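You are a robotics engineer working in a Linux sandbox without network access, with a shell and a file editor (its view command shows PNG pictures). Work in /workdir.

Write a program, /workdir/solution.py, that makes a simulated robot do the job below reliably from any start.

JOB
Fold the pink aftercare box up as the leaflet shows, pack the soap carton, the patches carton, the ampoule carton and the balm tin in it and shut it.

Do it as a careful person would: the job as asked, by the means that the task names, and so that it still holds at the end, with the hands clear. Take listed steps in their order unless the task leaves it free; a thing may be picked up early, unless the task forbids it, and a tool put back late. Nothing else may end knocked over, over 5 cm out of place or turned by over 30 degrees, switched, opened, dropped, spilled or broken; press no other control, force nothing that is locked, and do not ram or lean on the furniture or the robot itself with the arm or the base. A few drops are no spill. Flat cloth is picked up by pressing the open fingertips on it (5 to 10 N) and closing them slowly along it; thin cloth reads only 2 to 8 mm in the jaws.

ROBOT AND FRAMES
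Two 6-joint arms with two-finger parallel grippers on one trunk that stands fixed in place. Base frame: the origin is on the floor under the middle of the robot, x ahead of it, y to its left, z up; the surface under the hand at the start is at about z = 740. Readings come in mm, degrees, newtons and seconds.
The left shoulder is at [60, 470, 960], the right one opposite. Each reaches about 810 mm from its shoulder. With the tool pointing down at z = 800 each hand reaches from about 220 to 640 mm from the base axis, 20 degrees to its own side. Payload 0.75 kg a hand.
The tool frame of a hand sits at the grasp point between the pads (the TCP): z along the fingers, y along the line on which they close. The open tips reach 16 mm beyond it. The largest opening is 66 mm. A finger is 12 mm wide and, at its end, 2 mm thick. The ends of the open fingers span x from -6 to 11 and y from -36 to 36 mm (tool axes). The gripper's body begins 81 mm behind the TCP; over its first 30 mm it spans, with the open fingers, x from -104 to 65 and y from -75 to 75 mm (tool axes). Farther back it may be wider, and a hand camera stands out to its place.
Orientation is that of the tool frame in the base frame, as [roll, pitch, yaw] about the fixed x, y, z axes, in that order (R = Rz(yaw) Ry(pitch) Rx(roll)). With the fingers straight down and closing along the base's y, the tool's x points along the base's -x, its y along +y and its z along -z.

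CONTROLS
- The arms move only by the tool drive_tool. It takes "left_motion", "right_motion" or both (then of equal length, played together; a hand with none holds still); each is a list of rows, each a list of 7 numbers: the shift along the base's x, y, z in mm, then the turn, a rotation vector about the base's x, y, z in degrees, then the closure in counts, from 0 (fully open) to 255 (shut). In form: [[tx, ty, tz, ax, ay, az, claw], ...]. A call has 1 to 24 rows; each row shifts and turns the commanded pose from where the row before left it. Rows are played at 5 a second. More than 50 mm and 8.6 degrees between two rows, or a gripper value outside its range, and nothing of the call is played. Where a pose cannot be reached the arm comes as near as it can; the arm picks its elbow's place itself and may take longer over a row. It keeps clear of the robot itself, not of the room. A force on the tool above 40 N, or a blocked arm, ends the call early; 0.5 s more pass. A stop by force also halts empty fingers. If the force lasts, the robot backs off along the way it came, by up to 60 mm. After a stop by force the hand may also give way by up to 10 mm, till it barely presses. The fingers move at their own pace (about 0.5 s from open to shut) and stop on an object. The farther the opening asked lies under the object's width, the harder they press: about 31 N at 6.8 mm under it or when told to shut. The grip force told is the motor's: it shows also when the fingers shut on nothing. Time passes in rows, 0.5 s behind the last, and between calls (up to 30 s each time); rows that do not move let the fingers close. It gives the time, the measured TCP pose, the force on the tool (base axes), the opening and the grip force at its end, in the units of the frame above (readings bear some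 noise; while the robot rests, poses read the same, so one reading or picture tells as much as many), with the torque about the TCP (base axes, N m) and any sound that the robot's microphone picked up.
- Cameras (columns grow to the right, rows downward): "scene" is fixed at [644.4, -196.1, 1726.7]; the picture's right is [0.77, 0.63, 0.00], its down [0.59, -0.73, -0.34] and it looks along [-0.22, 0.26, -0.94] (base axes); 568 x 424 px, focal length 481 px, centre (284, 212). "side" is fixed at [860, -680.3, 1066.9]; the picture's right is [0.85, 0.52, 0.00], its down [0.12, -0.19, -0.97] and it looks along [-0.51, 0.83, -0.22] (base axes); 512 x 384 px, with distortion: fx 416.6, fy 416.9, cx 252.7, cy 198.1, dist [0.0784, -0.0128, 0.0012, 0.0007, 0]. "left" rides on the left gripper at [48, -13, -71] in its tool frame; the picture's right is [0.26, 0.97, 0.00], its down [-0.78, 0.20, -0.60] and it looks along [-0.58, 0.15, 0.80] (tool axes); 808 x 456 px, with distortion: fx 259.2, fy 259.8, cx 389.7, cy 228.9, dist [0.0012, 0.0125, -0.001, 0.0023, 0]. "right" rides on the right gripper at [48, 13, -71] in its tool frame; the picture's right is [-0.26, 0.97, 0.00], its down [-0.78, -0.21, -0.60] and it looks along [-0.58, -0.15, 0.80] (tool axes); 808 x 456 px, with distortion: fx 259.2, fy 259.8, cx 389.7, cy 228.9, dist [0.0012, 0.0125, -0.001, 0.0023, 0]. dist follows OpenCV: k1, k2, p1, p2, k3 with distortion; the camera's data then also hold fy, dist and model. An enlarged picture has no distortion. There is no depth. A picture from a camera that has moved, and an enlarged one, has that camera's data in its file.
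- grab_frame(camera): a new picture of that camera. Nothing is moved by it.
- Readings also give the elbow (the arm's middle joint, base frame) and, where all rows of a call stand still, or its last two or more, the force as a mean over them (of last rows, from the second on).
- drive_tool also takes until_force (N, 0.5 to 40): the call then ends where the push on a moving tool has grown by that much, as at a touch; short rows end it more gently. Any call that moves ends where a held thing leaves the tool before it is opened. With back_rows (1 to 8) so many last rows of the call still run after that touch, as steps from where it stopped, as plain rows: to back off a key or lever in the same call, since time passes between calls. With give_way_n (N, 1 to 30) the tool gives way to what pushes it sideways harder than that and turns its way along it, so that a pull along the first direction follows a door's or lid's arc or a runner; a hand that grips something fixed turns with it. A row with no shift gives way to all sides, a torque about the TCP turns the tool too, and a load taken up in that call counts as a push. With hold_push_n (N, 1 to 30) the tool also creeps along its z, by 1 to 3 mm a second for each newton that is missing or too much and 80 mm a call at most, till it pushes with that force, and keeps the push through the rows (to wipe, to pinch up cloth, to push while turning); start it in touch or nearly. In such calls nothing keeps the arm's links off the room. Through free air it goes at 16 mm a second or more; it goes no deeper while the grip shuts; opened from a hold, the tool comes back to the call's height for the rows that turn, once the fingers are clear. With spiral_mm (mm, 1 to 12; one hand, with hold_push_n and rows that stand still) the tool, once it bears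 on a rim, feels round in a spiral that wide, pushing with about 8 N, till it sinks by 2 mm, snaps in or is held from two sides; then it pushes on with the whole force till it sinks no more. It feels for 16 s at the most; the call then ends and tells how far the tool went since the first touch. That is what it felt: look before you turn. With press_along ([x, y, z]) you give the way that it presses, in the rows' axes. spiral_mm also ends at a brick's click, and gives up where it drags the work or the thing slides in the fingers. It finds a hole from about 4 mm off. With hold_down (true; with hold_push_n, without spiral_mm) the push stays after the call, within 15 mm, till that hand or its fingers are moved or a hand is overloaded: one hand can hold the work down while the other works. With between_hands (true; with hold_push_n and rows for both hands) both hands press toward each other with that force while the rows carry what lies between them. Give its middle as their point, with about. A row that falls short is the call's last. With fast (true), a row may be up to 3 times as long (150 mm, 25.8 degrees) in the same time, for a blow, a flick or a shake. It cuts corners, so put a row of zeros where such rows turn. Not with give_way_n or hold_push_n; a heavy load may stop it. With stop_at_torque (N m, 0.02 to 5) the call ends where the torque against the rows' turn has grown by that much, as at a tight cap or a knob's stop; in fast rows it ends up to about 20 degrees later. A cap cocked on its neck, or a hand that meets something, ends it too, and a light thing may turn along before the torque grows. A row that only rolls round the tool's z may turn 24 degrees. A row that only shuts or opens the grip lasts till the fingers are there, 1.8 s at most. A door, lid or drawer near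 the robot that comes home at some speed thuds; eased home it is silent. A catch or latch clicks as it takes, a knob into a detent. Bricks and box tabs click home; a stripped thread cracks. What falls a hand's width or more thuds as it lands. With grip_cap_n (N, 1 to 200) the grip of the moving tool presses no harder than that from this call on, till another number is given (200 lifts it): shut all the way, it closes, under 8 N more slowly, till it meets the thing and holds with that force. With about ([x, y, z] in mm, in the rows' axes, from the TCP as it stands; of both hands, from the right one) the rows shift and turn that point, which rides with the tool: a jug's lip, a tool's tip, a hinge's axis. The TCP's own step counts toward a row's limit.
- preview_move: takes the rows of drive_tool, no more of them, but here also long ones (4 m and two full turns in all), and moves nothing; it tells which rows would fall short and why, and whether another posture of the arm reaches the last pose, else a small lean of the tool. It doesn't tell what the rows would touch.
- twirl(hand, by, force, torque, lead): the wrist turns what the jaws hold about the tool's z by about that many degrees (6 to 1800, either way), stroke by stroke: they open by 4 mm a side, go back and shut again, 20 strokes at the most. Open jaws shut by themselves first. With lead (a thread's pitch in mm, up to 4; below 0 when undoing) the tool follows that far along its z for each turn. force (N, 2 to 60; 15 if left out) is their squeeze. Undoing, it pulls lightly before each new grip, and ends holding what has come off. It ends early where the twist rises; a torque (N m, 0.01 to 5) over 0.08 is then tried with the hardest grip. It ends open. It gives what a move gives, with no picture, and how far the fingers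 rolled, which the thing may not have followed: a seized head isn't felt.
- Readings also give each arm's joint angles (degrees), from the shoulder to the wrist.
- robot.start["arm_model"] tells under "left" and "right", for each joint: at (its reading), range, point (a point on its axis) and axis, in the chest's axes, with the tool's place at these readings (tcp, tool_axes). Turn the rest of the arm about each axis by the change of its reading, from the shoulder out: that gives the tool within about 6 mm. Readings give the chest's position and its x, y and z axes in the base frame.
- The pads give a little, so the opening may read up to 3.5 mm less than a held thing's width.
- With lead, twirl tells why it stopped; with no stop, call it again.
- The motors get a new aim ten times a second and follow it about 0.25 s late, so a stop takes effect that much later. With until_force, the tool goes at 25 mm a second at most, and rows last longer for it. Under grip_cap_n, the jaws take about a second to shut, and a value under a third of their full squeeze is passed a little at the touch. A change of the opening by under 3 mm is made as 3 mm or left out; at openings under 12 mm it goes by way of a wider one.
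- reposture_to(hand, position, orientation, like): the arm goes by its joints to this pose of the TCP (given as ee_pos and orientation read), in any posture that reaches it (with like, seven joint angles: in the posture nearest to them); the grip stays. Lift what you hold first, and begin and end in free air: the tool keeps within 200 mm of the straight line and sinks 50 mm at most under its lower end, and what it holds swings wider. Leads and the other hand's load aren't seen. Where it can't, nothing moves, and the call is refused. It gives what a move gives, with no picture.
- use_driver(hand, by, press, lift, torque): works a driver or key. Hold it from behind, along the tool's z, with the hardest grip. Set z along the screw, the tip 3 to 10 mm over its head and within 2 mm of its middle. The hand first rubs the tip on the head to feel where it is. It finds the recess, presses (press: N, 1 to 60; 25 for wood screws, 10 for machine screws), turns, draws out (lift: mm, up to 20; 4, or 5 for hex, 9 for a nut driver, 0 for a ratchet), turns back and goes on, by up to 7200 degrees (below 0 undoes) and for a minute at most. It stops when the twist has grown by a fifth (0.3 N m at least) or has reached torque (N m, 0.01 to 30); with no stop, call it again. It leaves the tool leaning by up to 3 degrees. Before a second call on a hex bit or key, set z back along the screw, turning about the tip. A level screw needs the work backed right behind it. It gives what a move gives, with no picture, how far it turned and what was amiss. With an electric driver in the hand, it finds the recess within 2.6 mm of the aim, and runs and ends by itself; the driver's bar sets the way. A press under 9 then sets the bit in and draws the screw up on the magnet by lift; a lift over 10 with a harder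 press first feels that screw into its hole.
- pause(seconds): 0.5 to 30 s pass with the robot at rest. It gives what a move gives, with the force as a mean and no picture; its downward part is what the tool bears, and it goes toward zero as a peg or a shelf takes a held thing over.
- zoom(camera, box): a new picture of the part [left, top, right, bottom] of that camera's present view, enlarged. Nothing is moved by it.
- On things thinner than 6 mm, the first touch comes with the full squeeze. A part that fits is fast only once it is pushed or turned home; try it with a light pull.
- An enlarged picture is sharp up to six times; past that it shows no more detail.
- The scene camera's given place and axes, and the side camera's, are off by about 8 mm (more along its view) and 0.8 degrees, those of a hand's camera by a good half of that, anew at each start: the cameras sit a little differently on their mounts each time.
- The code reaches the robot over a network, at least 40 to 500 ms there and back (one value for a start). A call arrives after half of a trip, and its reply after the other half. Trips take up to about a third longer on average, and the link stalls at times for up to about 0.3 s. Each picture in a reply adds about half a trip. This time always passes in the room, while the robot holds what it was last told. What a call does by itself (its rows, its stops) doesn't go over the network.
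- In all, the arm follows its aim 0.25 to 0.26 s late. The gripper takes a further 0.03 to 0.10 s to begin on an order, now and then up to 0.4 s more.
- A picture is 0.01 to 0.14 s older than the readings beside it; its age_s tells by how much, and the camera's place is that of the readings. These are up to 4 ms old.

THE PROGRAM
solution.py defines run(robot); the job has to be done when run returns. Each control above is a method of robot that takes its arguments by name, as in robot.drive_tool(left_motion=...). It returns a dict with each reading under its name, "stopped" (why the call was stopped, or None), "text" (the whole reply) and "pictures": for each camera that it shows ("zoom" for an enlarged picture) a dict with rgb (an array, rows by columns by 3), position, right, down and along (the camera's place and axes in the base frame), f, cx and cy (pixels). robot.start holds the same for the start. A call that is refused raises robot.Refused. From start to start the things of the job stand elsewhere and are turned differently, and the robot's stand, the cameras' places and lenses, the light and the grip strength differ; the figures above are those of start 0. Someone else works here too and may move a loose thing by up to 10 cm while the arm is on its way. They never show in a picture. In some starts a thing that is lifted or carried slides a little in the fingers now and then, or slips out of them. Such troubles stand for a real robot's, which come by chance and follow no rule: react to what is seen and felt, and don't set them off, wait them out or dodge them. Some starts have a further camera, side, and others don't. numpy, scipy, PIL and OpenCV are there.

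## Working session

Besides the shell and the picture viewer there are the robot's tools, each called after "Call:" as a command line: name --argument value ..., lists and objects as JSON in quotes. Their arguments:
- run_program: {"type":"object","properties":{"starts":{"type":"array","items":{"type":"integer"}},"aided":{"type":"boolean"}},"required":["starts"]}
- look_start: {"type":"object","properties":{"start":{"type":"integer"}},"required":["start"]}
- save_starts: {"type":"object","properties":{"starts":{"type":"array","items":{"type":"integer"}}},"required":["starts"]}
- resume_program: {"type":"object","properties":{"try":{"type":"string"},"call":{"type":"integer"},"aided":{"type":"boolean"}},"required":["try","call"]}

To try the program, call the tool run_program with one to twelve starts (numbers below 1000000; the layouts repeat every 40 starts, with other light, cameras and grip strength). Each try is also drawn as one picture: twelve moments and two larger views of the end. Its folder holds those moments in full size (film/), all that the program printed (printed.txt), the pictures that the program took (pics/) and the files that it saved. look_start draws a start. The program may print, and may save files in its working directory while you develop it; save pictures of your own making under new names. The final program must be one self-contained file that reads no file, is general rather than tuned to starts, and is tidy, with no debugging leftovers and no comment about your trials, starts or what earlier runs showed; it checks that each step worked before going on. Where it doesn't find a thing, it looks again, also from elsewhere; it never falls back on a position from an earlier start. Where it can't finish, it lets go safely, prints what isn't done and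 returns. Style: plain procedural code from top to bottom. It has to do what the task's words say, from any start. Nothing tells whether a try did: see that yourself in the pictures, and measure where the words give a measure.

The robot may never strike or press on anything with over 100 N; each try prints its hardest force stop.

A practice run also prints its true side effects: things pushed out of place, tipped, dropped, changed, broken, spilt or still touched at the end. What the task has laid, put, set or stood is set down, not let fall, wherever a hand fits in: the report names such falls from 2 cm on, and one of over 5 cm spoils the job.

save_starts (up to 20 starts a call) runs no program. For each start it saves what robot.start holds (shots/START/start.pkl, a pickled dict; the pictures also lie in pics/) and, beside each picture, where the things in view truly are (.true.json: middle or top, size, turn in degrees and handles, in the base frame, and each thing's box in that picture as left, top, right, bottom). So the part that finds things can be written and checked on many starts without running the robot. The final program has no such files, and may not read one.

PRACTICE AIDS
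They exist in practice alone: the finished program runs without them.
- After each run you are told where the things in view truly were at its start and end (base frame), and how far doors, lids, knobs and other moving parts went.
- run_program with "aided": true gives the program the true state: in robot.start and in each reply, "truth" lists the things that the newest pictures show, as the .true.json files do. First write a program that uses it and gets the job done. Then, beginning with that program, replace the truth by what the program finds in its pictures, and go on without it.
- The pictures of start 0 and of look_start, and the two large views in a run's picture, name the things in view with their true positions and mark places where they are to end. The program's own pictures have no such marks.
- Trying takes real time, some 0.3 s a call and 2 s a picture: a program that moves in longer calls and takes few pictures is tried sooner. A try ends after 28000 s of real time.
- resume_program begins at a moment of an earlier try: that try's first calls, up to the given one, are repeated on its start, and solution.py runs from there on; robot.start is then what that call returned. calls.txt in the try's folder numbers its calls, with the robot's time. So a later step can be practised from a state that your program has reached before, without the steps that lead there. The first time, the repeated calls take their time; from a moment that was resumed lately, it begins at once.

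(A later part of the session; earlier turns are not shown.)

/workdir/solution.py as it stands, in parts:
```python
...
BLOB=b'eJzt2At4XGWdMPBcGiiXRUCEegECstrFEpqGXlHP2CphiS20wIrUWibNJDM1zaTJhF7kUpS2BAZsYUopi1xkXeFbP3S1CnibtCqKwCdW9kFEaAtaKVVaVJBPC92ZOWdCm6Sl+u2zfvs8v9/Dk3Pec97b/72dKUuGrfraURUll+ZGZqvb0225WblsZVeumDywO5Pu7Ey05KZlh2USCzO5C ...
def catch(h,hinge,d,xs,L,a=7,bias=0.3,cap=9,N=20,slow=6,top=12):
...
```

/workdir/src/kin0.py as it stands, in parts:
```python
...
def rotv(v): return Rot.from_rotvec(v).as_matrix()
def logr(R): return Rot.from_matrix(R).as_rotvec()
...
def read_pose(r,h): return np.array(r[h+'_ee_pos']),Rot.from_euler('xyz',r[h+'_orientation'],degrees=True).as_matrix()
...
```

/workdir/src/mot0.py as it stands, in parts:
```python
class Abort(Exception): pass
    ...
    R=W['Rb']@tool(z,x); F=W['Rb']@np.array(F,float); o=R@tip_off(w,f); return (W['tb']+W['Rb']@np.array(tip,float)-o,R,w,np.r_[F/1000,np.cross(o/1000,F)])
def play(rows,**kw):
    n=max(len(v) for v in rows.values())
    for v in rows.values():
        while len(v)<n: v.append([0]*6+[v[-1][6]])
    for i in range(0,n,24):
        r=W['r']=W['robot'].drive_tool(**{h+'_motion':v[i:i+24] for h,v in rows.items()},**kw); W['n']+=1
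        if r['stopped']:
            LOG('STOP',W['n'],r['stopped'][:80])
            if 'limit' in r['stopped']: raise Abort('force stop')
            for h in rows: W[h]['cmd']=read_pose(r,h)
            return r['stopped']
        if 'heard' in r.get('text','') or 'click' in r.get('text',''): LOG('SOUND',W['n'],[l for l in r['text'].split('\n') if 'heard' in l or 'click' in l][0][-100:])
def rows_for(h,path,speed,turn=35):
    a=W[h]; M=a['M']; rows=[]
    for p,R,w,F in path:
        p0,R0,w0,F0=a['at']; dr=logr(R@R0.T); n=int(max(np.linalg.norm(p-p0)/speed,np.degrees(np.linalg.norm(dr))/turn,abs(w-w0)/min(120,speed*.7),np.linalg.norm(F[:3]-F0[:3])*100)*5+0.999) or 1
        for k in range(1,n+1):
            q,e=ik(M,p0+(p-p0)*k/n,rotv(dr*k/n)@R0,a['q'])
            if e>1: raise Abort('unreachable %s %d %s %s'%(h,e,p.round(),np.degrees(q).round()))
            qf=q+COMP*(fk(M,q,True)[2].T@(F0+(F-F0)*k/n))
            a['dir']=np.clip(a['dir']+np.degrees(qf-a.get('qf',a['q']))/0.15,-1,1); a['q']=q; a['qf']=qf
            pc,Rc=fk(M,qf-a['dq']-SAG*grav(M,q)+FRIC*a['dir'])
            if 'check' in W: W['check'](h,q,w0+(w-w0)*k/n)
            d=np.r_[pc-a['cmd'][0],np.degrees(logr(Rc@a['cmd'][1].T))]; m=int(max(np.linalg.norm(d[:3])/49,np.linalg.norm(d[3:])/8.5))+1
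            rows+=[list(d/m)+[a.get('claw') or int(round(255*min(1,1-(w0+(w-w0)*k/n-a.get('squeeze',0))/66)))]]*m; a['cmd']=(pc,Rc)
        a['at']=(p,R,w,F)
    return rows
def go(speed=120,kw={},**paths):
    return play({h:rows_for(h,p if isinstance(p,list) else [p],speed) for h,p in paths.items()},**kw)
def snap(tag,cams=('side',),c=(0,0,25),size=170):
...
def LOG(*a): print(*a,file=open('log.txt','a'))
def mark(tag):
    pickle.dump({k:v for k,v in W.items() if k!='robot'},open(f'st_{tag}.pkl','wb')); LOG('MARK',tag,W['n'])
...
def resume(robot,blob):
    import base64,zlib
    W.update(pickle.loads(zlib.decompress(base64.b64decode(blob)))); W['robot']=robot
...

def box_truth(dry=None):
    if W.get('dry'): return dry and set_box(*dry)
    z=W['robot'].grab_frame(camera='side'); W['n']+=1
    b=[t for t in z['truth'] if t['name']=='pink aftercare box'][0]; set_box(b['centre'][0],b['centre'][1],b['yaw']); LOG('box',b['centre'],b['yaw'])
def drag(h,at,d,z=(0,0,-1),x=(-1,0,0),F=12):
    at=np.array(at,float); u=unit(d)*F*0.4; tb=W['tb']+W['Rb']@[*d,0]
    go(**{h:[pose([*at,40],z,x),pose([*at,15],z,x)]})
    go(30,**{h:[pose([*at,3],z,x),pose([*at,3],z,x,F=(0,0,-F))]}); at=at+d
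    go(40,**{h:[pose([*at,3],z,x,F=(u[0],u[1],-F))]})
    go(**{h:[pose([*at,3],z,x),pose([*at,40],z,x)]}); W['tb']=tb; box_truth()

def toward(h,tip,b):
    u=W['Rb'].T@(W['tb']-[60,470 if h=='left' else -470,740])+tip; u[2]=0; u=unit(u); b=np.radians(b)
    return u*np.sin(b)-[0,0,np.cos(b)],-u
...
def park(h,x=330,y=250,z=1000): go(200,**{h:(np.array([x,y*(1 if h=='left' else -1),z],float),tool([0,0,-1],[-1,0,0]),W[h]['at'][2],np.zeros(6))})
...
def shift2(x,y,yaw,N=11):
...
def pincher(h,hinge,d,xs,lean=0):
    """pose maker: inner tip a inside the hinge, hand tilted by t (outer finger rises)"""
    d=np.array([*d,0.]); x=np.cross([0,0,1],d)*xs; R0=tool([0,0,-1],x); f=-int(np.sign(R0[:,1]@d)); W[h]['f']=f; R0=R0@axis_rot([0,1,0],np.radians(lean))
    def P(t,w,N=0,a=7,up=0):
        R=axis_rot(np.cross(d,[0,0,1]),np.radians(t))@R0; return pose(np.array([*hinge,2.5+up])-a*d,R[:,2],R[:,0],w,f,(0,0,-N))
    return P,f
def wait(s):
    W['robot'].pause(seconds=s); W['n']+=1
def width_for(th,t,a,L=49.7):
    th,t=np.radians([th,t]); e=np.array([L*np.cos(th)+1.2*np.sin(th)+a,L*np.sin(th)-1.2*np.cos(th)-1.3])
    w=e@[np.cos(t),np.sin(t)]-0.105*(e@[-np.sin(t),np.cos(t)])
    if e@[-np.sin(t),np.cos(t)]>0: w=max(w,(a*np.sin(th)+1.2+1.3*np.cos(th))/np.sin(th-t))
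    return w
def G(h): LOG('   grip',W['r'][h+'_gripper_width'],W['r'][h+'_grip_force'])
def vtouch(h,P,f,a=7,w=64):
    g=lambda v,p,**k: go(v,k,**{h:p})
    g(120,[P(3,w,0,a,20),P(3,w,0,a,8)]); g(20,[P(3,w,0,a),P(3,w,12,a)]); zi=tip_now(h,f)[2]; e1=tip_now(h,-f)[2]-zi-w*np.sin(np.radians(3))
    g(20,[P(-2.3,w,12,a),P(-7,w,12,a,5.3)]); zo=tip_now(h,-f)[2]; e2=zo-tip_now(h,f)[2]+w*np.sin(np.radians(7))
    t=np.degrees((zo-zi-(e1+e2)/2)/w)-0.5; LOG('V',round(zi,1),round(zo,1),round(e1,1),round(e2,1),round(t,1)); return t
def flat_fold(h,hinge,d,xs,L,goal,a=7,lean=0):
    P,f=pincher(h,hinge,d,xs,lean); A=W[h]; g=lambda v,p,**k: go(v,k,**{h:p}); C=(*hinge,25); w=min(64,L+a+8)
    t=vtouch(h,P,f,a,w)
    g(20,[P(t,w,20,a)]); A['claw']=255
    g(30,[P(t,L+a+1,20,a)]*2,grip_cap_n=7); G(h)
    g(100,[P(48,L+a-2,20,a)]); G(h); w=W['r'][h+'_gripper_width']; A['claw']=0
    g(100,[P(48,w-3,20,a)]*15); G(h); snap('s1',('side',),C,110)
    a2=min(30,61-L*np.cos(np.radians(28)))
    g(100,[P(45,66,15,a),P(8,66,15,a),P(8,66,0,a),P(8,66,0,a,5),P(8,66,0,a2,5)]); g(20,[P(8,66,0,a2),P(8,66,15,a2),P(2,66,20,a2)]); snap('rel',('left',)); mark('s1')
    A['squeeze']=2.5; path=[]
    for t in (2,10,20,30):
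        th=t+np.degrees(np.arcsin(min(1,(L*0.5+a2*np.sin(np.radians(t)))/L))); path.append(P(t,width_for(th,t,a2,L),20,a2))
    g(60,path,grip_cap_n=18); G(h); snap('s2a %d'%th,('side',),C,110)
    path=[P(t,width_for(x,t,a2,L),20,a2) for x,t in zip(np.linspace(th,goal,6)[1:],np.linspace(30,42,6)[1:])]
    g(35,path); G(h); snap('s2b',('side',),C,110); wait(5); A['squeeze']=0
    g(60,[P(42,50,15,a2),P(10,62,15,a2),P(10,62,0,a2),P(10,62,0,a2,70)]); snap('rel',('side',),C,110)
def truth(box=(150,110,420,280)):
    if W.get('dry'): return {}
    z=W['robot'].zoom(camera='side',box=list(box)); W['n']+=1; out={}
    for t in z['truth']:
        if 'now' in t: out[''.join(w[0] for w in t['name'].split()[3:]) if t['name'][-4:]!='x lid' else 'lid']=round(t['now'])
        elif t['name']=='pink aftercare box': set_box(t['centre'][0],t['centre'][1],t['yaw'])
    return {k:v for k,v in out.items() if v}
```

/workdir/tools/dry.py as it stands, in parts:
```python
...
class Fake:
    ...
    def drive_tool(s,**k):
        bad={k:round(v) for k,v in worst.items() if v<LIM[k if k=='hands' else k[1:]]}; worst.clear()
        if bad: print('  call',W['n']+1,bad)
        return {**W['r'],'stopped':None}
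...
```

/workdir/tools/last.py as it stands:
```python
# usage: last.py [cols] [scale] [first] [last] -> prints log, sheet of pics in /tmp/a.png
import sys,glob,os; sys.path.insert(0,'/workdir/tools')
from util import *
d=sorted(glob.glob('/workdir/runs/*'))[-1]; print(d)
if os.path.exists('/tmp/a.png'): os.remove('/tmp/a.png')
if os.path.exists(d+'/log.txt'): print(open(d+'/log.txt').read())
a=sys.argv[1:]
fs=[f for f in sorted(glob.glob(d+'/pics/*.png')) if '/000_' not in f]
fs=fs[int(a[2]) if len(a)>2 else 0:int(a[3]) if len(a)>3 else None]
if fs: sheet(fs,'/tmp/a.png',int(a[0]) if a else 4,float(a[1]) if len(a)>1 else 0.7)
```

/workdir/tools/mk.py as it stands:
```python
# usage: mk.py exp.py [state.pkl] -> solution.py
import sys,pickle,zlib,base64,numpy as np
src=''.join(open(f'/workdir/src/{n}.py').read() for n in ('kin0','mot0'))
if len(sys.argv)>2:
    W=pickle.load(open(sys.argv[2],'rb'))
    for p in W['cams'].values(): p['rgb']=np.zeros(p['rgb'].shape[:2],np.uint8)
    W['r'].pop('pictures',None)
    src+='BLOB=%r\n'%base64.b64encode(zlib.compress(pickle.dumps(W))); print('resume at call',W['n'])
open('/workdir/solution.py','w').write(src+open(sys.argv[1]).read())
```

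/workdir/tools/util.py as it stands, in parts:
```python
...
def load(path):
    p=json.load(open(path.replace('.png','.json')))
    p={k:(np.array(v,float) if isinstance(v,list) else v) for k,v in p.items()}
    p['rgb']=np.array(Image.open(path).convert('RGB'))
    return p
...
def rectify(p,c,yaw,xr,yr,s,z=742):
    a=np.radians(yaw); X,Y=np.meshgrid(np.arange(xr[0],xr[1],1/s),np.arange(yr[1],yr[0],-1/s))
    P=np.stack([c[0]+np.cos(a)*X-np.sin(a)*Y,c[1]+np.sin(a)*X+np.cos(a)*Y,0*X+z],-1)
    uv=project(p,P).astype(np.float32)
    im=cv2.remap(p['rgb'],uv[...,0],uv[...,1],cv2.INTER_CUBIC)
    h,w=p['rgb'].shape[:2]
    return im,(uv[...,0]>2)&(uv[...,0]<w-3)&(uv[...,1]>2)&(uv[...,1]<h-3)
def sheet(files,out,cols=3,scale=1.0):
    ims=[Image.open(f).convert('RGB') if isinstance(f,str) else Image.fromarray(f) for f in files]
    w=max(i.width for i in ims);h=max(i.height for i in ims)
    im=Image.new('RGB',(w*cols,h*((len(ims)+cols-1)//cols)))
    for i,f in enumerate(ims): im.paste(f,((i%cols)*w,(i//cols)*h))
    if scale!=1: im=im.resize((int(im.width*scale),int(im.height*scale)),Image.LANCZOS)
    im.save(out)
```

```bash
cd /workdir; python tools/last.py 4 0.5
```

```text
/workdir/runs/029_start5
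V 1.6 -1.2 -0.0 0.9 -3.4
(-86.5, 0) {'bias': 0.0, 'cap': 9} [(58.4, 7.3), (52.1, 7.3), (51.8, 7.4)] {'ls': 12}
V 1.7 -1.0 -0.0 0.9 -3.4
(-86.5, 0) {'bias': 0.8, 'cap': 9} [(53.8, 7.5), (53.8, 6.9), (53.5, 7.2)] {'ls': 13}
box [386.0, 109.0, 742.0] -44.0
V 1.0 -1.7 0.2 1.1 -3.5
(0, -117.7) {'bias': 0.0, 'cap': 9} [(57.1, 4.7), (56.8, 7.7), (56.4, 7.7)] {'iw': 6, 'wt': 7}
V 1.1 -1.8 0.2 0.7 -3.5
(0, -117.7) {'bias': 0.8, 'cap': 9} [(60.4, 8.0), (60.4, 6.9), (60.1, 7.2)] {'iw': 7, 'wt': 8}
box [345.0, 145.0, 742.0] -42.0
MARK near 101
V 1.4 -2.0 -0.4 -0.1 -3.3
(86.5, 0) {'bias': 0.0, 'cap': 9} [(57.4, 7.6), (57.1, 7.4), (55.8, 7.4)] {'rs': 13}
V 1.5 -1.8 -0.0 0.1 -3.5
(86.5, 0) {'bias': 0.8, 'cap': 9} [(58.4, 7.5), (58.4, 7.1), (57.8, 7.2)] {'rs': 14}
V 1.2 -1.8 -0.2 -0.2 -3.4
(82, 194) {'bias': 0.0, 'cap': 9} [(52.1, 7.5), (51.8, 7.4), (51.2, 7.0)] {'rlw': 15}
V 1.1 -1.6 -0.2 0.4 -3.4
(82, 194) {'bias': 0.8, 'cap': 9} [(50.2, 7.3), (50.2, 7.9), (49.5, 6.8)] {'rlw': 15}
V 1.4 -1.3 0.2 0.4 -3.5
(0, 240.7) {'bias': 0.0, 'cap': 9} [(49.5, 7.6), (49.5, 7.3), (48.8, 7.6)] {'lf': 14}
V 1.6 -1.3 0.2 0.3 -3.8
(0, 240.7) {'bias': 0.8, 'cap': 9} [(51.2, 7.2), (50.8, 7.0), (50.5, 7.1)] {'lf': 14}
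V 1.7 -0.7 0.3 0.6 -3.5
(-82, 194) {'bias': 0.0, 'cap': 9} [(44.6, 3.4), (44.2, 7.9), (43.9, 7.5)] {'llw': 13}
V 1.5 -0.8 0.2 0.9 -3.4
(-82, 194) {'bias': 0.8, 'cap': 9} [(43.6, 7.5), (43.6, 7.3), (43.2, 8.0)] {'llw': 12}
```

```bash
cd /workdir; python - <<'EOF'
s=open('src/mot0.py').read()
i=s.index('def flat_fold'); j=s.index('def truth')
s=s[:i]+'''def catch(h,P,f,L,a=7,top=48,hold=4):
    A=W[h]; g=lambda v,p,**k: go(v,k,**{h:p}); w=min(65,L+a+6); g(150,[P(3,w,0,a,70)])
    t=vtouch(h,P,f,a,w)+0.4
    g(20,[P(t,w,20,a)]); A['claw']=255
    g(100,[P(t,L+a,20,a)]*3+[P(t+3.5*k/6,L+a,20,a) for k in range(1,7)],grip_cap_n=9); G(h)
    g(100,[P(top,L+a-3,20,a)]); G(h); LOG('s1',truth()); wait(hold); G(h); A['claw']=0; LOG('s1',truth())
    g(100,[P(top-5,66,12,a),P(5,66,5,a),P(5,66,0,a,8)]); LOG('rel',truth())
def stroke(h,P,f,L,a,th0,goal,hold=5,cap=11,N=22,top=44):
    """no-slip while the edge is on the pad, then the tip follows an arc"""
    A=W[h]; g=lambda v,p,**k: go(v,k,**{h:p})
    g(60,[P(5,66,0,a,8)]); g(25,[P(5,66,0,a),P(5,66,N,a)])
    hh=L*np.sin(np.radians(th0-5))-a*np.sin(np.radians(5)); path=[]; r=min(0.65*L,a*np.sin(np.radians(top)))
    for th in np.linspace(th0,goal,int((goal-th0)/10)+2):
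        x=np.radians(th); t1=[t for t in np.arange(5,top,0.5) if L*np.sin(x-np.radians(t))-a*np.sin(np.radians(t))>=hh or th-t>90]
        t=max(t1+[5]); t2=np.degrees(np.arctan2(r*np.sin(x)-1.2*np.cos(x)-1.3,a+r*np.cos(x)+1.2*np.sin(x)))
        if th>90: t=min(t,t2+1)
        path.append((th,t,width_for(th,t,a,L)))
    LOG(np.round(path).astype(int).tolist()); A['squeeze']=2.5
    g(35,[P(t,w,N,a) for th,t,w in path],grip_cap_n=cap); G(h); LOG('s',truth()); wait(hold); G(h); LOG('s',truth()); snap('top',('side',),A['C'],110); A['squeeze']=0
    g(100,[P(t,min(66,w+8),N/2,a) for th,t,w in path[::-2]]+[P(5,66,5,a),P(5,66,0,a,8)]); tr=truth(); LOG('rel',tr); return tr
def flat_fold(h,name,hinge,d,xs,L,goal,a=7):
    P,f=pincher(h,hinge,d,xs); W[h]['C']=(*hinge,25); catch(h,P,f,L,a); th=truth().get(name,28)
    for i in range(3):
        a=min(L+4,60-L*np.cos(np.radians(th))); top=min(goal,70+a*2.2)
        th=stroke(h,P,f,L,a,th,top).get(name,0.6*(top-3))
        if top==goal: break
    go(**{h:P(5,66,0,a,70)})
'''+s[j:]
open('src/mot0.py','w').write(s)
EOF
cat > exp/e5.py <<'EOF'
def main(robot):
    resume(robot,BLOB); park('right')
    flat_fold('left','ls',(-86.5,0),(-1,0),1,49.7,138); mark('ls')
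EOF
python tools/mk.py exp/e5.py runs/021_start5/st_canon.pkl; sed -i 's/G\[.LOG.\]=lambda \*a:print(a\[0\],end=. .)/G["LOG"]=lambda *a:print(a[0],end=" ") if a[0]!="   grip" else 0/' tools/dry.py; python tools/dry.py
```

```text
resume at call 50
  call 55 {'lplat': 18}
V   call 56 {'lplat': 20}
s1 s1 rel [[28, 5, 61], [38, 12, 59], [47, 19, 57], [57, 26, 56], [67, 34, 53], [76, 41, 51], [86, 44, 46], [96, 33, 33], [105, 35, 27]] s s top rel [[61, 5, 61], [71, 8, 56], [81, 12, 51], [90, 15, 45], [100, 18, 38], [109, 19, 35], [119, 28, 32], [128, 38, 29], [138, 43, 25]]   call 68 {'llim': 9}
s s top   call 70 {'llim': 9}
rel 
```

```bash
cd /workdir; python - <<'EOF'
s=open('src/mot0.py').read()
s=s.replace("""if L*np.sin(x-np.radians(t))-a*np.sin(np.radians(t))>=hh or th-t>90]""","""if L*np.sin(x-np.radians(t))-a*np.sin(np.radians(t))>=max(min(hh,16),hh-0.6*(th-th0)) or th-t>90]""")
s=s.replace("if th>90: t=min(t,t2+1)","t=min(t,t2+1 if th>90+top else top)").replace("path=[]; r=min(0.65*L,a*np.sin(np.radians(top)))","path=[]; top=min(top,np.degrees(np.arcsin(min(1,0.65*L/a)))); r=a*np.sin(np.radians(top))")
open('src/mot0.py','w').write(s)
EOF
python tools/mk.py exp/e5.py runs/021_start5/st_canon.pkl; python tools/dry.py
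```

```text
resume at call 50
  call 55 {'lplat': 18}
V   call 56 {'lplat': 20}
s1 s1 rel [[28, 5, 61], [38, 14, 60], [47, 21, 58], [57, 28, 56], [67, 36, 54], [76, 43, 52], [86, 44, 46], [96, 44, 39], [105, 44, 32]] s s top rel [[61, 5, 61], [71, 14, 60], [81, 24, 58], [90, 34, 56], [100, 44, 52], [109, 44, 45], [119, 44, 37], [128, 44, 29], [138, 43, 25]]   call 68 {'llim': 9}
s s top   call 70 {'llim': 9}
rel 
```

Call:
resume_program --try "021_start5" --call 50 --aided true

```text
start 5: the program ran to its end; ended at 119 s after 17 calls; force stops 1, the hardest at 40 N; side effects: care box left side is still touched; picture: runs/030_start5/film.png
truly, at the start (base frame, mm): pink aftercare box middle [338.0, 89.0, 741.0], turned -21.0 degrees; soap carton middle [477.0, -87.0, 758.0], turned -48.0 degrees; pink aftercare box inside top [339.0, 91.0, 743.0], turned -21.0 degrees; patches carton middle [626.0, -88.0, 757.0], turned -48.0 degrees; ampoule carton middle [559.0, -13.0, 757.0], turned -48.0 degrees; balm tin middle [544.0, -161.0, 757.0], turned -48.0 degrees; pink aftercare box back wall middle [371.0, 176.0, 741.0], turned to -0.0 degrees (shut 90.0, open 0.0); pink aftercare box front wall middle [306.0, 3.0, 741.0], turned to -0.0 degrees (shut 90.0, open 0.0); pink aftercare box left side middle [233.0, 129.0, 741.0], turned to -0.0 degrees (shut 90.0, open 0.0); pink aftercare box right side middle [443.0, 50.0, 741.0], turned to -0.0 degrees (shut 90.0, open 0.0); pink aftercare box left back ear middle [266.0, 215.0, 741.0], turned to 0.0 degrees (shut 90.0, open 0.0); pink aftercare box wall top middle [295.0, -24.0, 741.0], turned to -0.0 degrees (shut 90.0, open 0.0); pink aftercare box right back ear middle [475.0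, 136.0, 741.0], turned to 0.0 degrees (shut 90.0, open 0.0); pink aftercare box left front ear middle [201.0, 42.0, 741.0], turned to -0.0 degrees (shut 90.0, open 0.0); pink aftercare box right front ear middle [410.0, -37.0, 741.0], turned to -0.0 degrees (shut 90.0, open 0.0); pink aftercare box inner wall middle [285.0, -51.0, 741.0], turned to -0.0 degrees (shut 90.0, open 0.0)
truly, at the end (base frame, mm): pink aftercare box middle [378.0, 107.0, 741.0], turned -43.0 degrees; soap carton middle [480.0, -94.0, 758.0], turned -46.0 degrees; pink aftercare box inside top [379.0, 109.0, 743.0], turned -43.0 degrees; patches carton middle [628.0, -90.0, 757.0], turned -46.0 degrees; ampoule carton middle [559.0, -18.0, 757.0], turned -46.0 degrees; balm tin middle [549.0, -166.0, 757.0], turned -46.0 degrees; pink aftercare box left side middle [304.0, 175.0, 763.0], turned to 57.8 degrees (shut 90.0, open 0.0); pink aftercare box left back ear middle [367.0, 243.0, 763.0], turned to 0.0 degrees (shut 90.0, open 0.0); pink aftercare box left front ear middle [242.0, 107.0, 763.0], turned to 0.0 degrees (shut 90.0, open 0.0); pink aftercare box back wall middle [441.0, 175.0, 742.0], turned to 0.0 degrees (shut 90.0, open 0.0); pink aftercare box front wall middle [315.0, 40.0, 742.0], turned to 0.0 degrees (shut 90.0, open 0.0); pink aftercare box wall top middle [296.0, 18.0, 742.0], turned to -0.0 degrees (shut 90.0, open 0.0); pink aftercare box inner wall middle [277.0, -2.0, 742.0], turned to -0.0 degrees (shut 90.0, open 0.0); pink aftercare box left lid wing middle [427.0, 310.0, 742.0], turned to 0.0 degrees (shut 90.0, open 0.0); pink aftercare box lid middle [500.0, 239.0, 742.0], turned to -0.0 degrees (shut 90.0, open 0.0); pink aftercare box right side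 middle [460.0, 31.0, 742.0], turned to 0.1 degrees (shut 90.0, open 0.0)
truly, parts that move: pink aftercare box back wall turns from 90 (shut) to 0 (open) degrees: -0 at the start, -0 to -0 on the way, 0 at the end; pink aftercare box front wall turns from 90 (shut) to 0 (open) degrees: -0 at the start, -0 to 0.1 on the way, 0 at the end; pink aftercare box left side turns from 90 (shut) to 0 (open) degrees: -0 at the start, -0 to 57.9 on the way, 57.8 at the end; pink aftercare box right side turns from 90 (shut) to 0 (open) degrees: -0 at the start, -0 to 0.1 on the way, 0.1 at the end; pink aftercare box left back ear turns from 90 (shut) to 0 (open) degrees: 0 at the start, 0 to 0 on the way, 0 at the end; pink aftercare box wall top turns from 90 (shut) to 0 (open) degrees: -0 at the start, -0 to -0 on the way, -0 at the end; pink aftercare box right back ear turns from 90 (shut) to 0 (open) degrees: 0 at the start, 0 to 0 on the way, 0 at the end; pink aftercare box left front ear turns from 90 (shut) to 0 (open) degrees: -0 at the start, -0 to -0 on the way, 0 at the end
force stop
```

```bash
cd /workdir; python tools/last.py 4 0.5
```

```text
/workdir/runs/030_start5
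V 1.3 -0.9 -0.0 0.8 -2.9
   grip 53.8 7.6
   grip 50.2 6.5
s1 {'ls': 54}
   grip 50.2 6.5
s1 {'ls': 52}
rel {'ls': 26}
[[26, 5, 61], [36, 12, 59], [45, 20, 58], [55, 27, 56], [65, 34, 54], [75, 42, 52], [84, 44, 47], [94, 44, 40], [104, 44, 33]]
STOP 67 stopped in row 17 (left hand): the force on the tool passed its limit at 40 N (t
force stop
```

```bash
cd /workdir; tail -5 runs/030_start5/calls.txt | cut -c1-900; ls runs/030_start5/film; python - <<'EOF'
import sys,glob; sys.path.insert(0,'tools')
from util import *
fs=sorted(glob.glob('runs/030_start5/film/*.png'))[-4:]+sorted(glob.glob('runs/030_start5/pics/*zoom.png'))[-4:-2]
print([Image.open(f).size for f in fs]); sheet(fs,'/tmp/a.png',3,0.7)
EOF
```

```text
63 110.3 s zoom
64 110.4 s zoom
65 111.5 s drive_tool
66 114.7 s drive_tool
67 118.9 s drive_tool
00_86s.png
01_86s.png
02_92s.png
03_92s.png
04_97s.png
05_97s.png
06_107s.png
07_107s.png
08_115s.png
09_115s.png
10_119s.png
11_119s.png
[(640, 400), (640, 400), (640, 400), (640, 400), (512, 384), (512, 384)]
```

View /tmp/a.png

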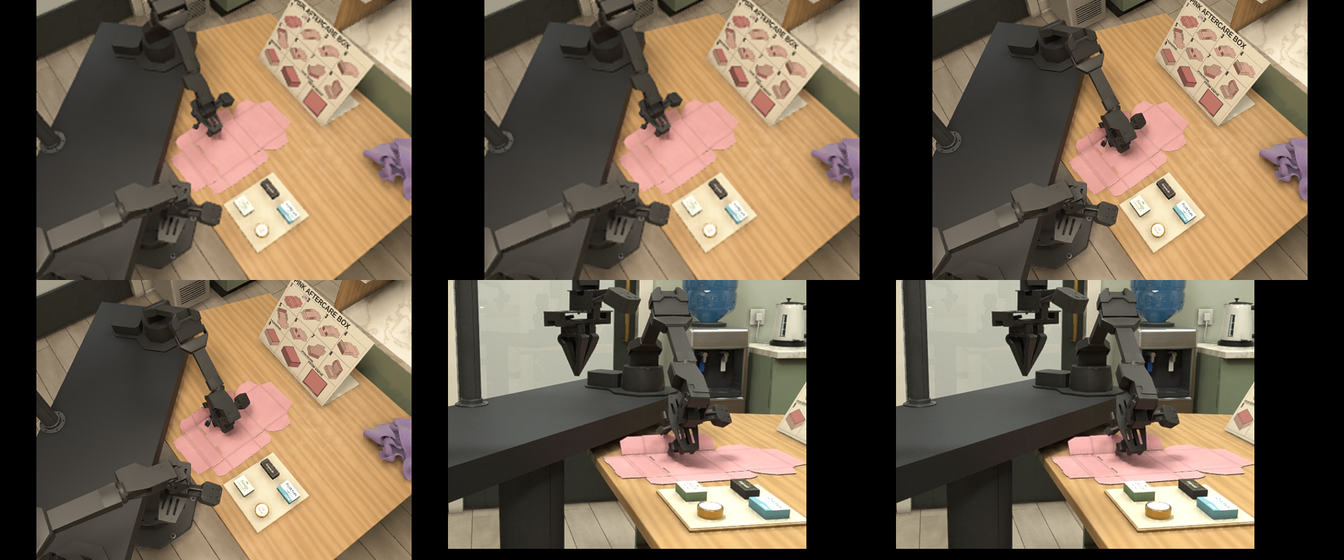

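```bash
cd /workdir; python - <<'EOF'
s=open('src/mot0.py').read()
i=s.index('def stroke'); j=s.index('def flat_fold')
s=s[:i]+'''def stroke(h,P,f,L,a,th0,goal,hold=5,cap=11,N=20,top=44,t0=2):
    A=W[h]; g=lambda v,p,**k: go(v,k,**{h:p}); wd=lambda: W['r'][h+'_gripper_width'] if not W.get('dry') else A['at'][2]
    g(60,[P(t0+2,66,0,a,8)]); g(25,[P(t0+2,66,0,a),P(t0,66,N,a)])
    w0=min(65,width_for(th0,t0,a,L)); A['squeeze']=8; g(35,[P(t0,w0,N,a)]*4,grip_cap_n=8); G(h)
    ar=a+(wd()-w0 if wd()>w0-5.5 and th0<40 else 0); A['squeeze']=5
    if th0>=40: th0+=8
    hh=L*np.sin(np.radians(th0-t0))-ar*np.sin(np.radians(t0)); path=[]; top=min(top,np.degrees(np.arcsin(min(1,0.65*L/ar)))); r=ar*np.sin(np.radians(top))
    for th in np.linspace(th0,goal,int((goal-th0)/9)+2):
        x=np.radians(th); t=max([t0]+[t for t in np.arange(t0,top,0.5) if L*np.sin(x-np.radians(t))-ar*np.sin(np.radians(t))>=max(min(hh,22),hh-0.6*(th-th0)) or th-t>90])
        if th>90+top: t=min(t,1+np.degrees(np.arctan2(r*np.sin(x)-1.2*np.cos(x)-1.3,ar+r*np.cos(x)+1.2*np.sin(x))))
        path.append((th,t,width_for(th,t,ar,L)))
    done=path[:1]; out=[]
    while len(done)<len(path):
        k=len(done); part=[p for p in path[k:] if p[2]>path[k-1][2]-9] or path[k:k+1]; done+=part
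        A['squeeze']=5 if part[-1][0]<goal-12 else 2.5
        g(60,[P(t,w,N,a) for th,t,w in part],grip_cap_n=cap); th,t,w=part[-1]; out.append((round(th),round(t),round(w),wd(),W['r'][h+'_grip_force'],round(W['r'][h+'_wrist_force'][2])))
        if wd()>w+4: g(60,[P(t,wd(),N,a)]); break
    LOG(round(ar,1),out); LOG('s',truth()); wait(hold); G(h); LOG('s',truth()); snap('top',('side',),A['C'],110); A['squeeze']=0
    g(100,[P(t,min(66,w+10),N/2,a) for th,t,w in done[::-2]]+[P(5,66,5,a),P(5,66,0,a,8)]); tr=truth(); LOG('rel',tr); return tr
'''+s[j:]
s=s.replace("top=min(goal,70+a*2.2)","top=min(goal,75+a*2)").replace("if top==goal: break","if top==goal and th>0.6*goal-8: break")
open('src/mot0.py','w').write(s)
EOF
python tools/mk.py exp/e5.py runs/021_start5/st_canon.pkl; python tools/dry.py | cut -c1-300
```

```text
resume at call 50
  call 55 {'lplat': 18}
V   call 56 {'lplat': 20}
s1 s1 rel 16.1 s s top rel   call 75 {'llim': 10}
  call 76 {'llim': 9}
  call 77 {'llim': 9}
37.1 s s top   call 79 {'llim': 9}
rel 
```

Call:
resume_program --try "021_start5" --call 50 --aided true

```text
start 5: the program ran to its end; ended at 174 s after 54 calls; force stops 0; side effects: none; picture: runs/031_start5/film.png
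truly, at the start (base frame, mm): pink aftercare box middle [338.0, 89.0, 741.0], turned -21.0 degrees; soap carton middle [477.0, -87.0, 758.0], turned -48.0 degrees; pink aftercare box inside top [339.0, 91.0, 743.0], turned -21.0 degrees; patches carton middle [626.0, -88.0, 757.0], turned -48.0 degrees; ampoule carton middle [559.0, -13.0, 757.0], turned -48.0 degrees; balm tin middle [544.0, -161.0, 757.0], turned -48.0 degrees; pink aftercare box back wall middle [371.0, 176.0, 741.0], turned to -0.0 degrees (shut 90.0, open 0.0); pink aftercare box front wall middle [306.0, 3.0, 741.0], turned to -0.0 degrees (shut 90.0, open 0.0); pink aftercare box left side middle [233.0, 129.0, 741.0], turned to -0.0 degrees (shut 90.0, open 0.0); pink aftercare box right side middle [443.0, 50.0, 741.0], turned to -0.0 degrees (shut 90.0, open 0.0); pink aftercare box left back ear middle [266.0, 215.0, 741.0], turned to 0.0 degrees (shut 90.0, open 0.0); pink aftercare box wall top middle [295.0, -24.0, 741.0], turned to -0.0 degrees (shut 90.0, open 0.0); pink aftercare box right back ear middle [475.0, 136.0, 741.0], turned to 0.0 degrees (shut 90.0, open 0.0); pink aftercare box left front ear middle [201.0, 42.0, 741.0], turned to -0.0 degrees (shut 90.0, open 0.0); pink aftercare box right front ear middle [410.0, -37.0, 741.0], turned to -0.0 degrees (shut 90.0, open 0.0); pink aftercare box inner wall middle [285.0, -51.0, 741.0], turned to -0.0 degrees (shut 90.0, open 0.0)
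truly, at the end (base frame, mm): pink aftercare box middle [387.0, 97.0, 742.0], turned -44.0 degrees; soap carton middle [480.0, -94.0, 758.0], turned -46.0 degrees; pink aftercare box inside top [388.0, 98.0, 743.0], turned -44.0 degrees; patches carton middle [628.0, -90.0, 757.0], turned -46.0 degrees; ampoule carton middle [559.0, -18.0, 757.0], turned -46.0 degrees; balm tin middle [549.0, -166.0, 757.0], turned -46.0 degrees; pink aftercare box left side middle [320.0, 161.0, 767.0], turned to 77.2 degrees (shut 90.0, open 0.0); pink aftercare box left back ear middle [383.0, 227.0, 766.0], turned to -1.3 degrees (shut 90.0, open 0.0); pink aftercare box left front ear middle [256.0, 94.0, 766.0], turned to -1.3 degrees (shut 90.0, open 0.0); pink aftercare box back wall middle [450.0, 163.0, 742.0], turned to 0.0 degrees (shut 90.0, open 0.0); pink aftercare box front wall middle [323.0, 30.0, 742.0], turned to 0.0 degrees (shut 90.0, open 0.0); pink aftercare box wall top middle [303.0, 9.0, 742.0], turned to -0.0 degrees (shut 90.0, open 0.0); pink aftercare box inner wall middle [283.0, -11.0, 742.0], turned to -0.0 degrees (shut 90.0, open 0.0); pink aftercare box right side middle [467.0, 19.0, 742.0], turned to 0.1 degrees (shut 90.0, open 0.0); pink aftercare box left lid wing middle [440.0, 298.0, 742.0], turned to 0.0 degrees (shut 90.0, open 0.0); pink aftercare box lid middle [511.0, 226.0, 742.0], turned to -0.0 degrees (shut 90.0, open 0.0)
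truly, parts that move: pink aftercare box back wall turns from 90 (shut) to 0 (open) degrees: -0 at the start, -0 to -0 on the way, 0 at the end; pink aftercare box front wall turns from 90 (shut) to 0 (open) degrees: -0 at the start, -0 to 0.2 on the way, 0 at the end; pink aftercare box left side turns from 90 (shut) to 0 (open) degrees: -0 at the start, -0 to 134.7 on the way, 77.2 at the end; pink aftercare box right side turns from 90 (shut) to 0 (open) degrees: -0 at the start, -0 to 0.1 on the way, 0.1 at the end; pink aftercare box left back ear turns from 90 (shut) to 0 (open) degrees: 0 at the start, -1.7 to 0 on the way, -1.3 at the end; pink aftercare box wall top turns from 90 (shut) to 0 (open) degrees: -0 at the start, -0 to -0 on the way, -0 at the end; pink aftercare box right back ear turns from 90 (shut) to 0 (open) degrees: 0 at the start, 0 to 0 on the way, 0 at the end; pink aftercare box left front ear turns from 90 (shut) to 0 (open) degrees: -0 at the start, -1.8 to -0 on the way, -1.3 at the end
```

```bash
cd /workdir; python tools/last.py 4 0.5
```

```text
/workdir/runs/031_start5
V 1.3 -1.0 0.3 1.0 -3.3
   grip 52.1 7.4
   grip 48.5 6.5
s1 {'ls': 52}
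   grip 48.5 6.5
s1 {'ls': 51}
rel {'ls': 26}
   grip 59.4 6.3
15.4 [(70, 35, 51, 49.8, 7.4, 22), (88, 44, 44, 46.2, 9.3, 25), (97, 44, 38, 45.9, 9.3, 30)]
s {'ls': 78}
   grip 45.5 8.7
s {'ls': 75}
top 75 {'box': [370.0, 113.0, 741.0, -44.0, 0], 'ls': 75} ('l', [-79.5, 0.8, 3.4], [1.2, -1.1, 14.1]) ('r', [221.0, -294.4, 244.2], [4.6, 4.1, 0.6])
rel {'ls': 39}
   grip 53.5 5.1
16.0 [(83, 42, 47, 39.9, 0.2, 22), (92, 44, 42, 35.0, 0.1, 22), (100, 44, 36, 28.4, 0.1, 21), (109, 44, 29, 23.4, 0.0, 23), (118, 44, 22, 15.8, 0.1, 24)]
s {'ls': 125}
   grip 15.8 0.1
s {'ls': 124}
top 89 {'box': [377.0, 106.0, 741.0, -44.0, 0], 'ls': 124} ('l', [-69.9, 1.1, 2.9], [-7.5, 9.3, 23.5]) ('r', [211.0, -294.3, 244.2], [4.0, 3.6, 1.0])
rel {'ls': 72}
   grip 50.8 1.6
STOP 97 stopped in row 2 (left hand): the held thing left the tool; the commanded pose i
44.6 [(105, 22, 45, 40.9, 0.0, 19), (121, 38, 39, 34.0, 0.1, 22), (138, 43, 30, 28.1, 0.8, 4)]
s {'ls': 135, 'lbe': -2, 'lfe': -2}
   grip 28.1 0.8
s {'ls': 135, 'lbe': -2, 'lfe': -2}
top 101 {'box': [378.0, 105.0, 741.0, -44.0, 0], 'ls': 135, 'lbe': -2, 'lfe': -2} ('l', [-46.3, 1.0, 3.0], [-1.7, 1.5, 3.6]) ('r', [209.7, -294.4, 244.3], [-0.7, 0.0, 0.2])
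rel {'ls': 77, 'lbe': -1, 'lfe': -1}
MARK ls 104
```

```bash
cd /workdir
python - <<'EOF'
import sys; sys.path.insert(0,'tools')
from util import *
ims=[]
for s in range(0,40,2):
    p=load(f'shots/{s}/pics/000_scene.png'); im,m=rectify(p,(350,20),-45,(-300,400),(-250,450),0.4,740); im=(im*m[...,None]).astype(np.uint8).copy()
    cv2.line(im,(0,int((450+106)*.4)),(280,int((450+106)*.4)),(0,255,0),1); cv2.line(im,(int(412*.4),0),(int(412*.4),280),(0,0,255),1); cv2.putText(im,str(s),(5,20),0,0.6,(255,255,0),2); ims.append(im)
sheet(ims,'/tmp/a.png',5,1)
EOF
```

```text
(no output)
```

View /tmp/a.png

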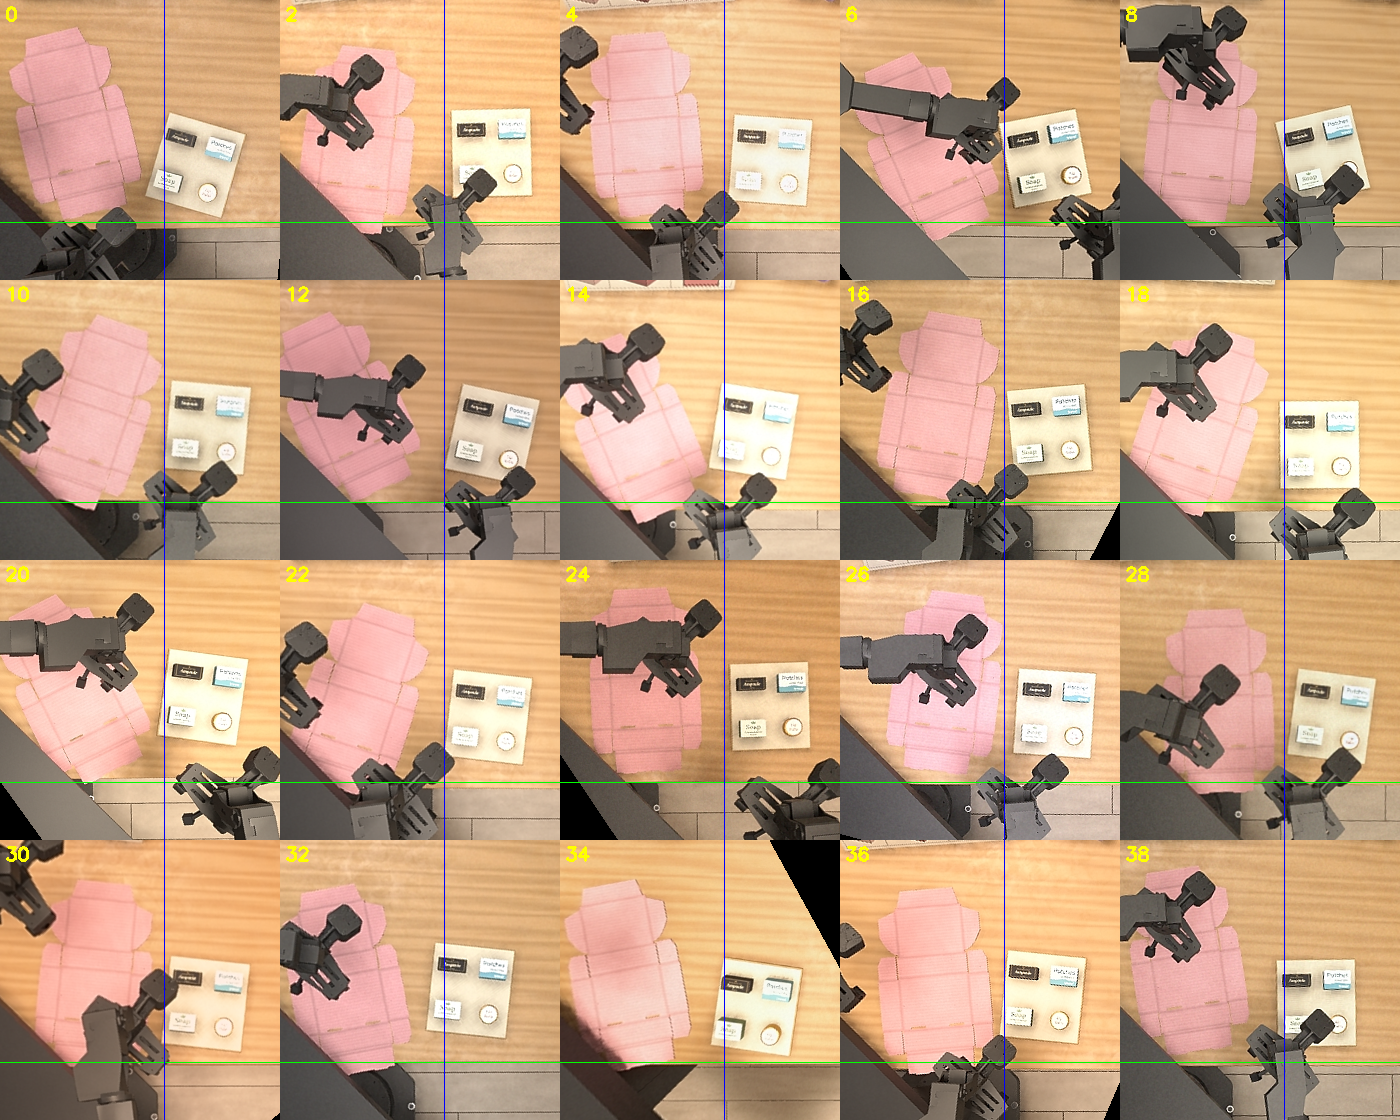

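```bash
cd /workdir
python - <<'EOF'
s=open('src/mot0.py').read()
i=s.index('def play'); j=s.index('def rows_for')
s=s[:i]+'''def play(aims,**kw):
    import re
    n=max(len(v) for v in aims.values()); k=0
    while k<n:
        rows={}; m=0
        for h,v in aims.items():
            p0,R0=W[h]['cmd']; rows[h]=[]
            for i in range(k,min(n,k+24)):
                p,R,c=v[min(i,len(v)-1)]; d=np.r_[p-p0,np.degrees(logr(R@R0.T))]; d/=max(1,np.linalg.norm(d[:3])/49,np.linalg.norm(d[3:])/8.5)
                rows[h].append(list(d)+[c]); p0=p0+d[:3]; R0=rotv(np.radians(d[3:]))@R0
            W[h]['cmd']=(p0,R0)
        r=W['r']=W['robot'].drive_tool(**{h+'_motion':v for h,v in rows.items()},**kw); W['n']+=1
        if 'heard' in r.get('text','') or 'click' in r.get('text',''): LOG('SOUND',W['n'],[l for l in r['text'].split('\\n') if 'heard' in l or 'click' in l][0][-100:])
        if r['stopped']:
            LOG('STOP',W['n'],r['stopped'][:80])
            if 'limit' in r['stopped']: raise Abort('force stop')
            for h in rows: W[h]['cmd']=read_pose(r,h)
            if 'left the tool' not in r['stopped']: return r['stopped']
            k+=max(0,int(re.search(r'row (\\d+)',r['stopped']).group(1))-1)
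        else: k+=24
'''+s[j:]
s=s.replace("""            d=np.r_[pc-a['cmd'][0],np.degrees(logr(Rc@a['cmd'][1].T))]; m=int(max(np.linalg.norm(d[:3])/49,np.linalg.norm(d[3:])/8.5))+1
            rows+=[list(d/m)+[a.get('claw') or int(round(255*min(1,1-(w0+(w-w0)*k/n-a.get('squeeze',0))/66)))]]*m; a['cmd']=(pc,Rc)
""","""            rows.append((pc,Rc,a.get('claw') or int(round(255*min(1,1-(w0+(w-w0)*k/n-a.get('squeeze',0))/66)))))
""")
s=s.replace("g(100,[P(top,L+a-3,20,a)]); G(h); LOG('s1',truth()); wait(hold); G(h); A['claw']=0; LOG('s1',truth())","g(100,[P(top,L+a-3,20,a)]); wait(hold); G(h); A['claw']=0; LOG('s1',truth())")
s=s.replace("g(100,[P(top-5,66,12,a),P(5,66,5,a),P(5,66,0,a,8)]); LOG('rel',truth())","g(40,[P(top,66,10,a),P(top,66,0,a,8),P(5,66,0,a,8)]); tr=truth(); LOG('rel',tr,W['tb'][:2]); return tr")
s=s.replace("LOG('s',truth()); wait(hold); G(h); LOG('s',truth()); snap('top',('side',),A['C'],110); A['squeeze']=0","wait(hold); LOG('s',truth(),W['tb'][:2]); A['squeeze']=0")
s=s.replace("g(100,[P(t,min(66,w+10),N/2,a) for th,t,w in done[::-2]]+[P(5,66,5,a),P(5,66,0,a,8)]); tr=truth(); LOG('rel',tr); return tr","g(40,[P(t,66,10,a),P(t,66,0,a,8),P(5,66,0,a,8)]); tr=truth(); LOG('rel',tr,W['tb'][:2]); return tr")
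s=s.replace("catch(h,P,f,L,a); th=truth().get(name,28)","th=catch(h,P,f,L,a).get(name,28)")
s=s.replace("A['squeeze']=5 if part[-1][0]<goal-12 else 2.5","A['squeeze']=5 if part[0][0]-part[0][1]<52 else 1")
s=s.replace("a=min(L+4,60-L*np.cos(np.radians(th))); top=min(goal,75+a*2)","a=min(L*0.72 if goal<145 else L+4,61-L*np.cos(np.radians(th))); top=min(goal,75+a*2*49.7/L)")
open('src/mot0.py','w').write(s)
EOF
cat >> src/mot0.py <<'EOF'
def recentre(h,x,y,at=(0,20),tol=6):
    for i in range(3):
        t=W['Rb'].T@(np.array([x,y,740])-W['tb'])
        if np.linalg.norm(t)<tol: break
        z,xx=toward(h,np.array([*at,0.]),0); W[h]['at']=W[h]['at']; drag(h,at,t[:2],z,xx)
EOF
sed -i 's/go(\*\*{h:\[pose(\[\*at,40\],z,x),pose(\[\*at,15\],z,x)\]})/go(**{h:[pose([*at,75],z,x),pose([*at,15],z,x)]})/; s/pose(\[\*at,3\],z,x),pose(\[\*at,40\],z,x)/pose([*at,3],z,x),pose([*at,75],z,x)/' src/mot0.py
cat > exp/e5.py <<'EOF'
def main(robot):
    resume(robot,BLOB)
    shift2(362,135,-28); shift2(358,150,-30); park('right'); recentre('left',358,150)
    flat_fold('left','ls',(-86.5,30),(-1,0),1,49.7,140); recentre('left',355,150)
    flat_fold('left','rs',(86.5,0),(1,0),-1,49.7,140); recentre('left',365,150); mark('sides')
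    P,f=pincher('left',(0,-117.7),(0,-1),-1); catch('left',P,f,55.3,4); go(left=P(5,66,0,4,70)); mark('iw')
EOF
python tools/mk.py exp/e5.py runs/021_start5/st_canon.pkl; sed -i 's/^def box_truth(dry=None):/def box_truth(dry=None):/' src/mot0.py; python tools/dry.py | tr '\n' ' '| cut -c1-1500
```

```text
resume at call 50
  call 63 {'lplat': 19}   call 64 {'lplat': 17}   call 65 {'lplat': 4} V   call 66 {'lplat': 6}   call 67 {'lplat': 13} s1 rel 17.1 s rel 35.8 s rel V unreachable left 147 [433. 109. 773.] [  49.   36.  109. -113.   13.  175.] unreachable left 147 [433. 109. 773.] [  49.   36.  109. -113.   13.  175.]  
```

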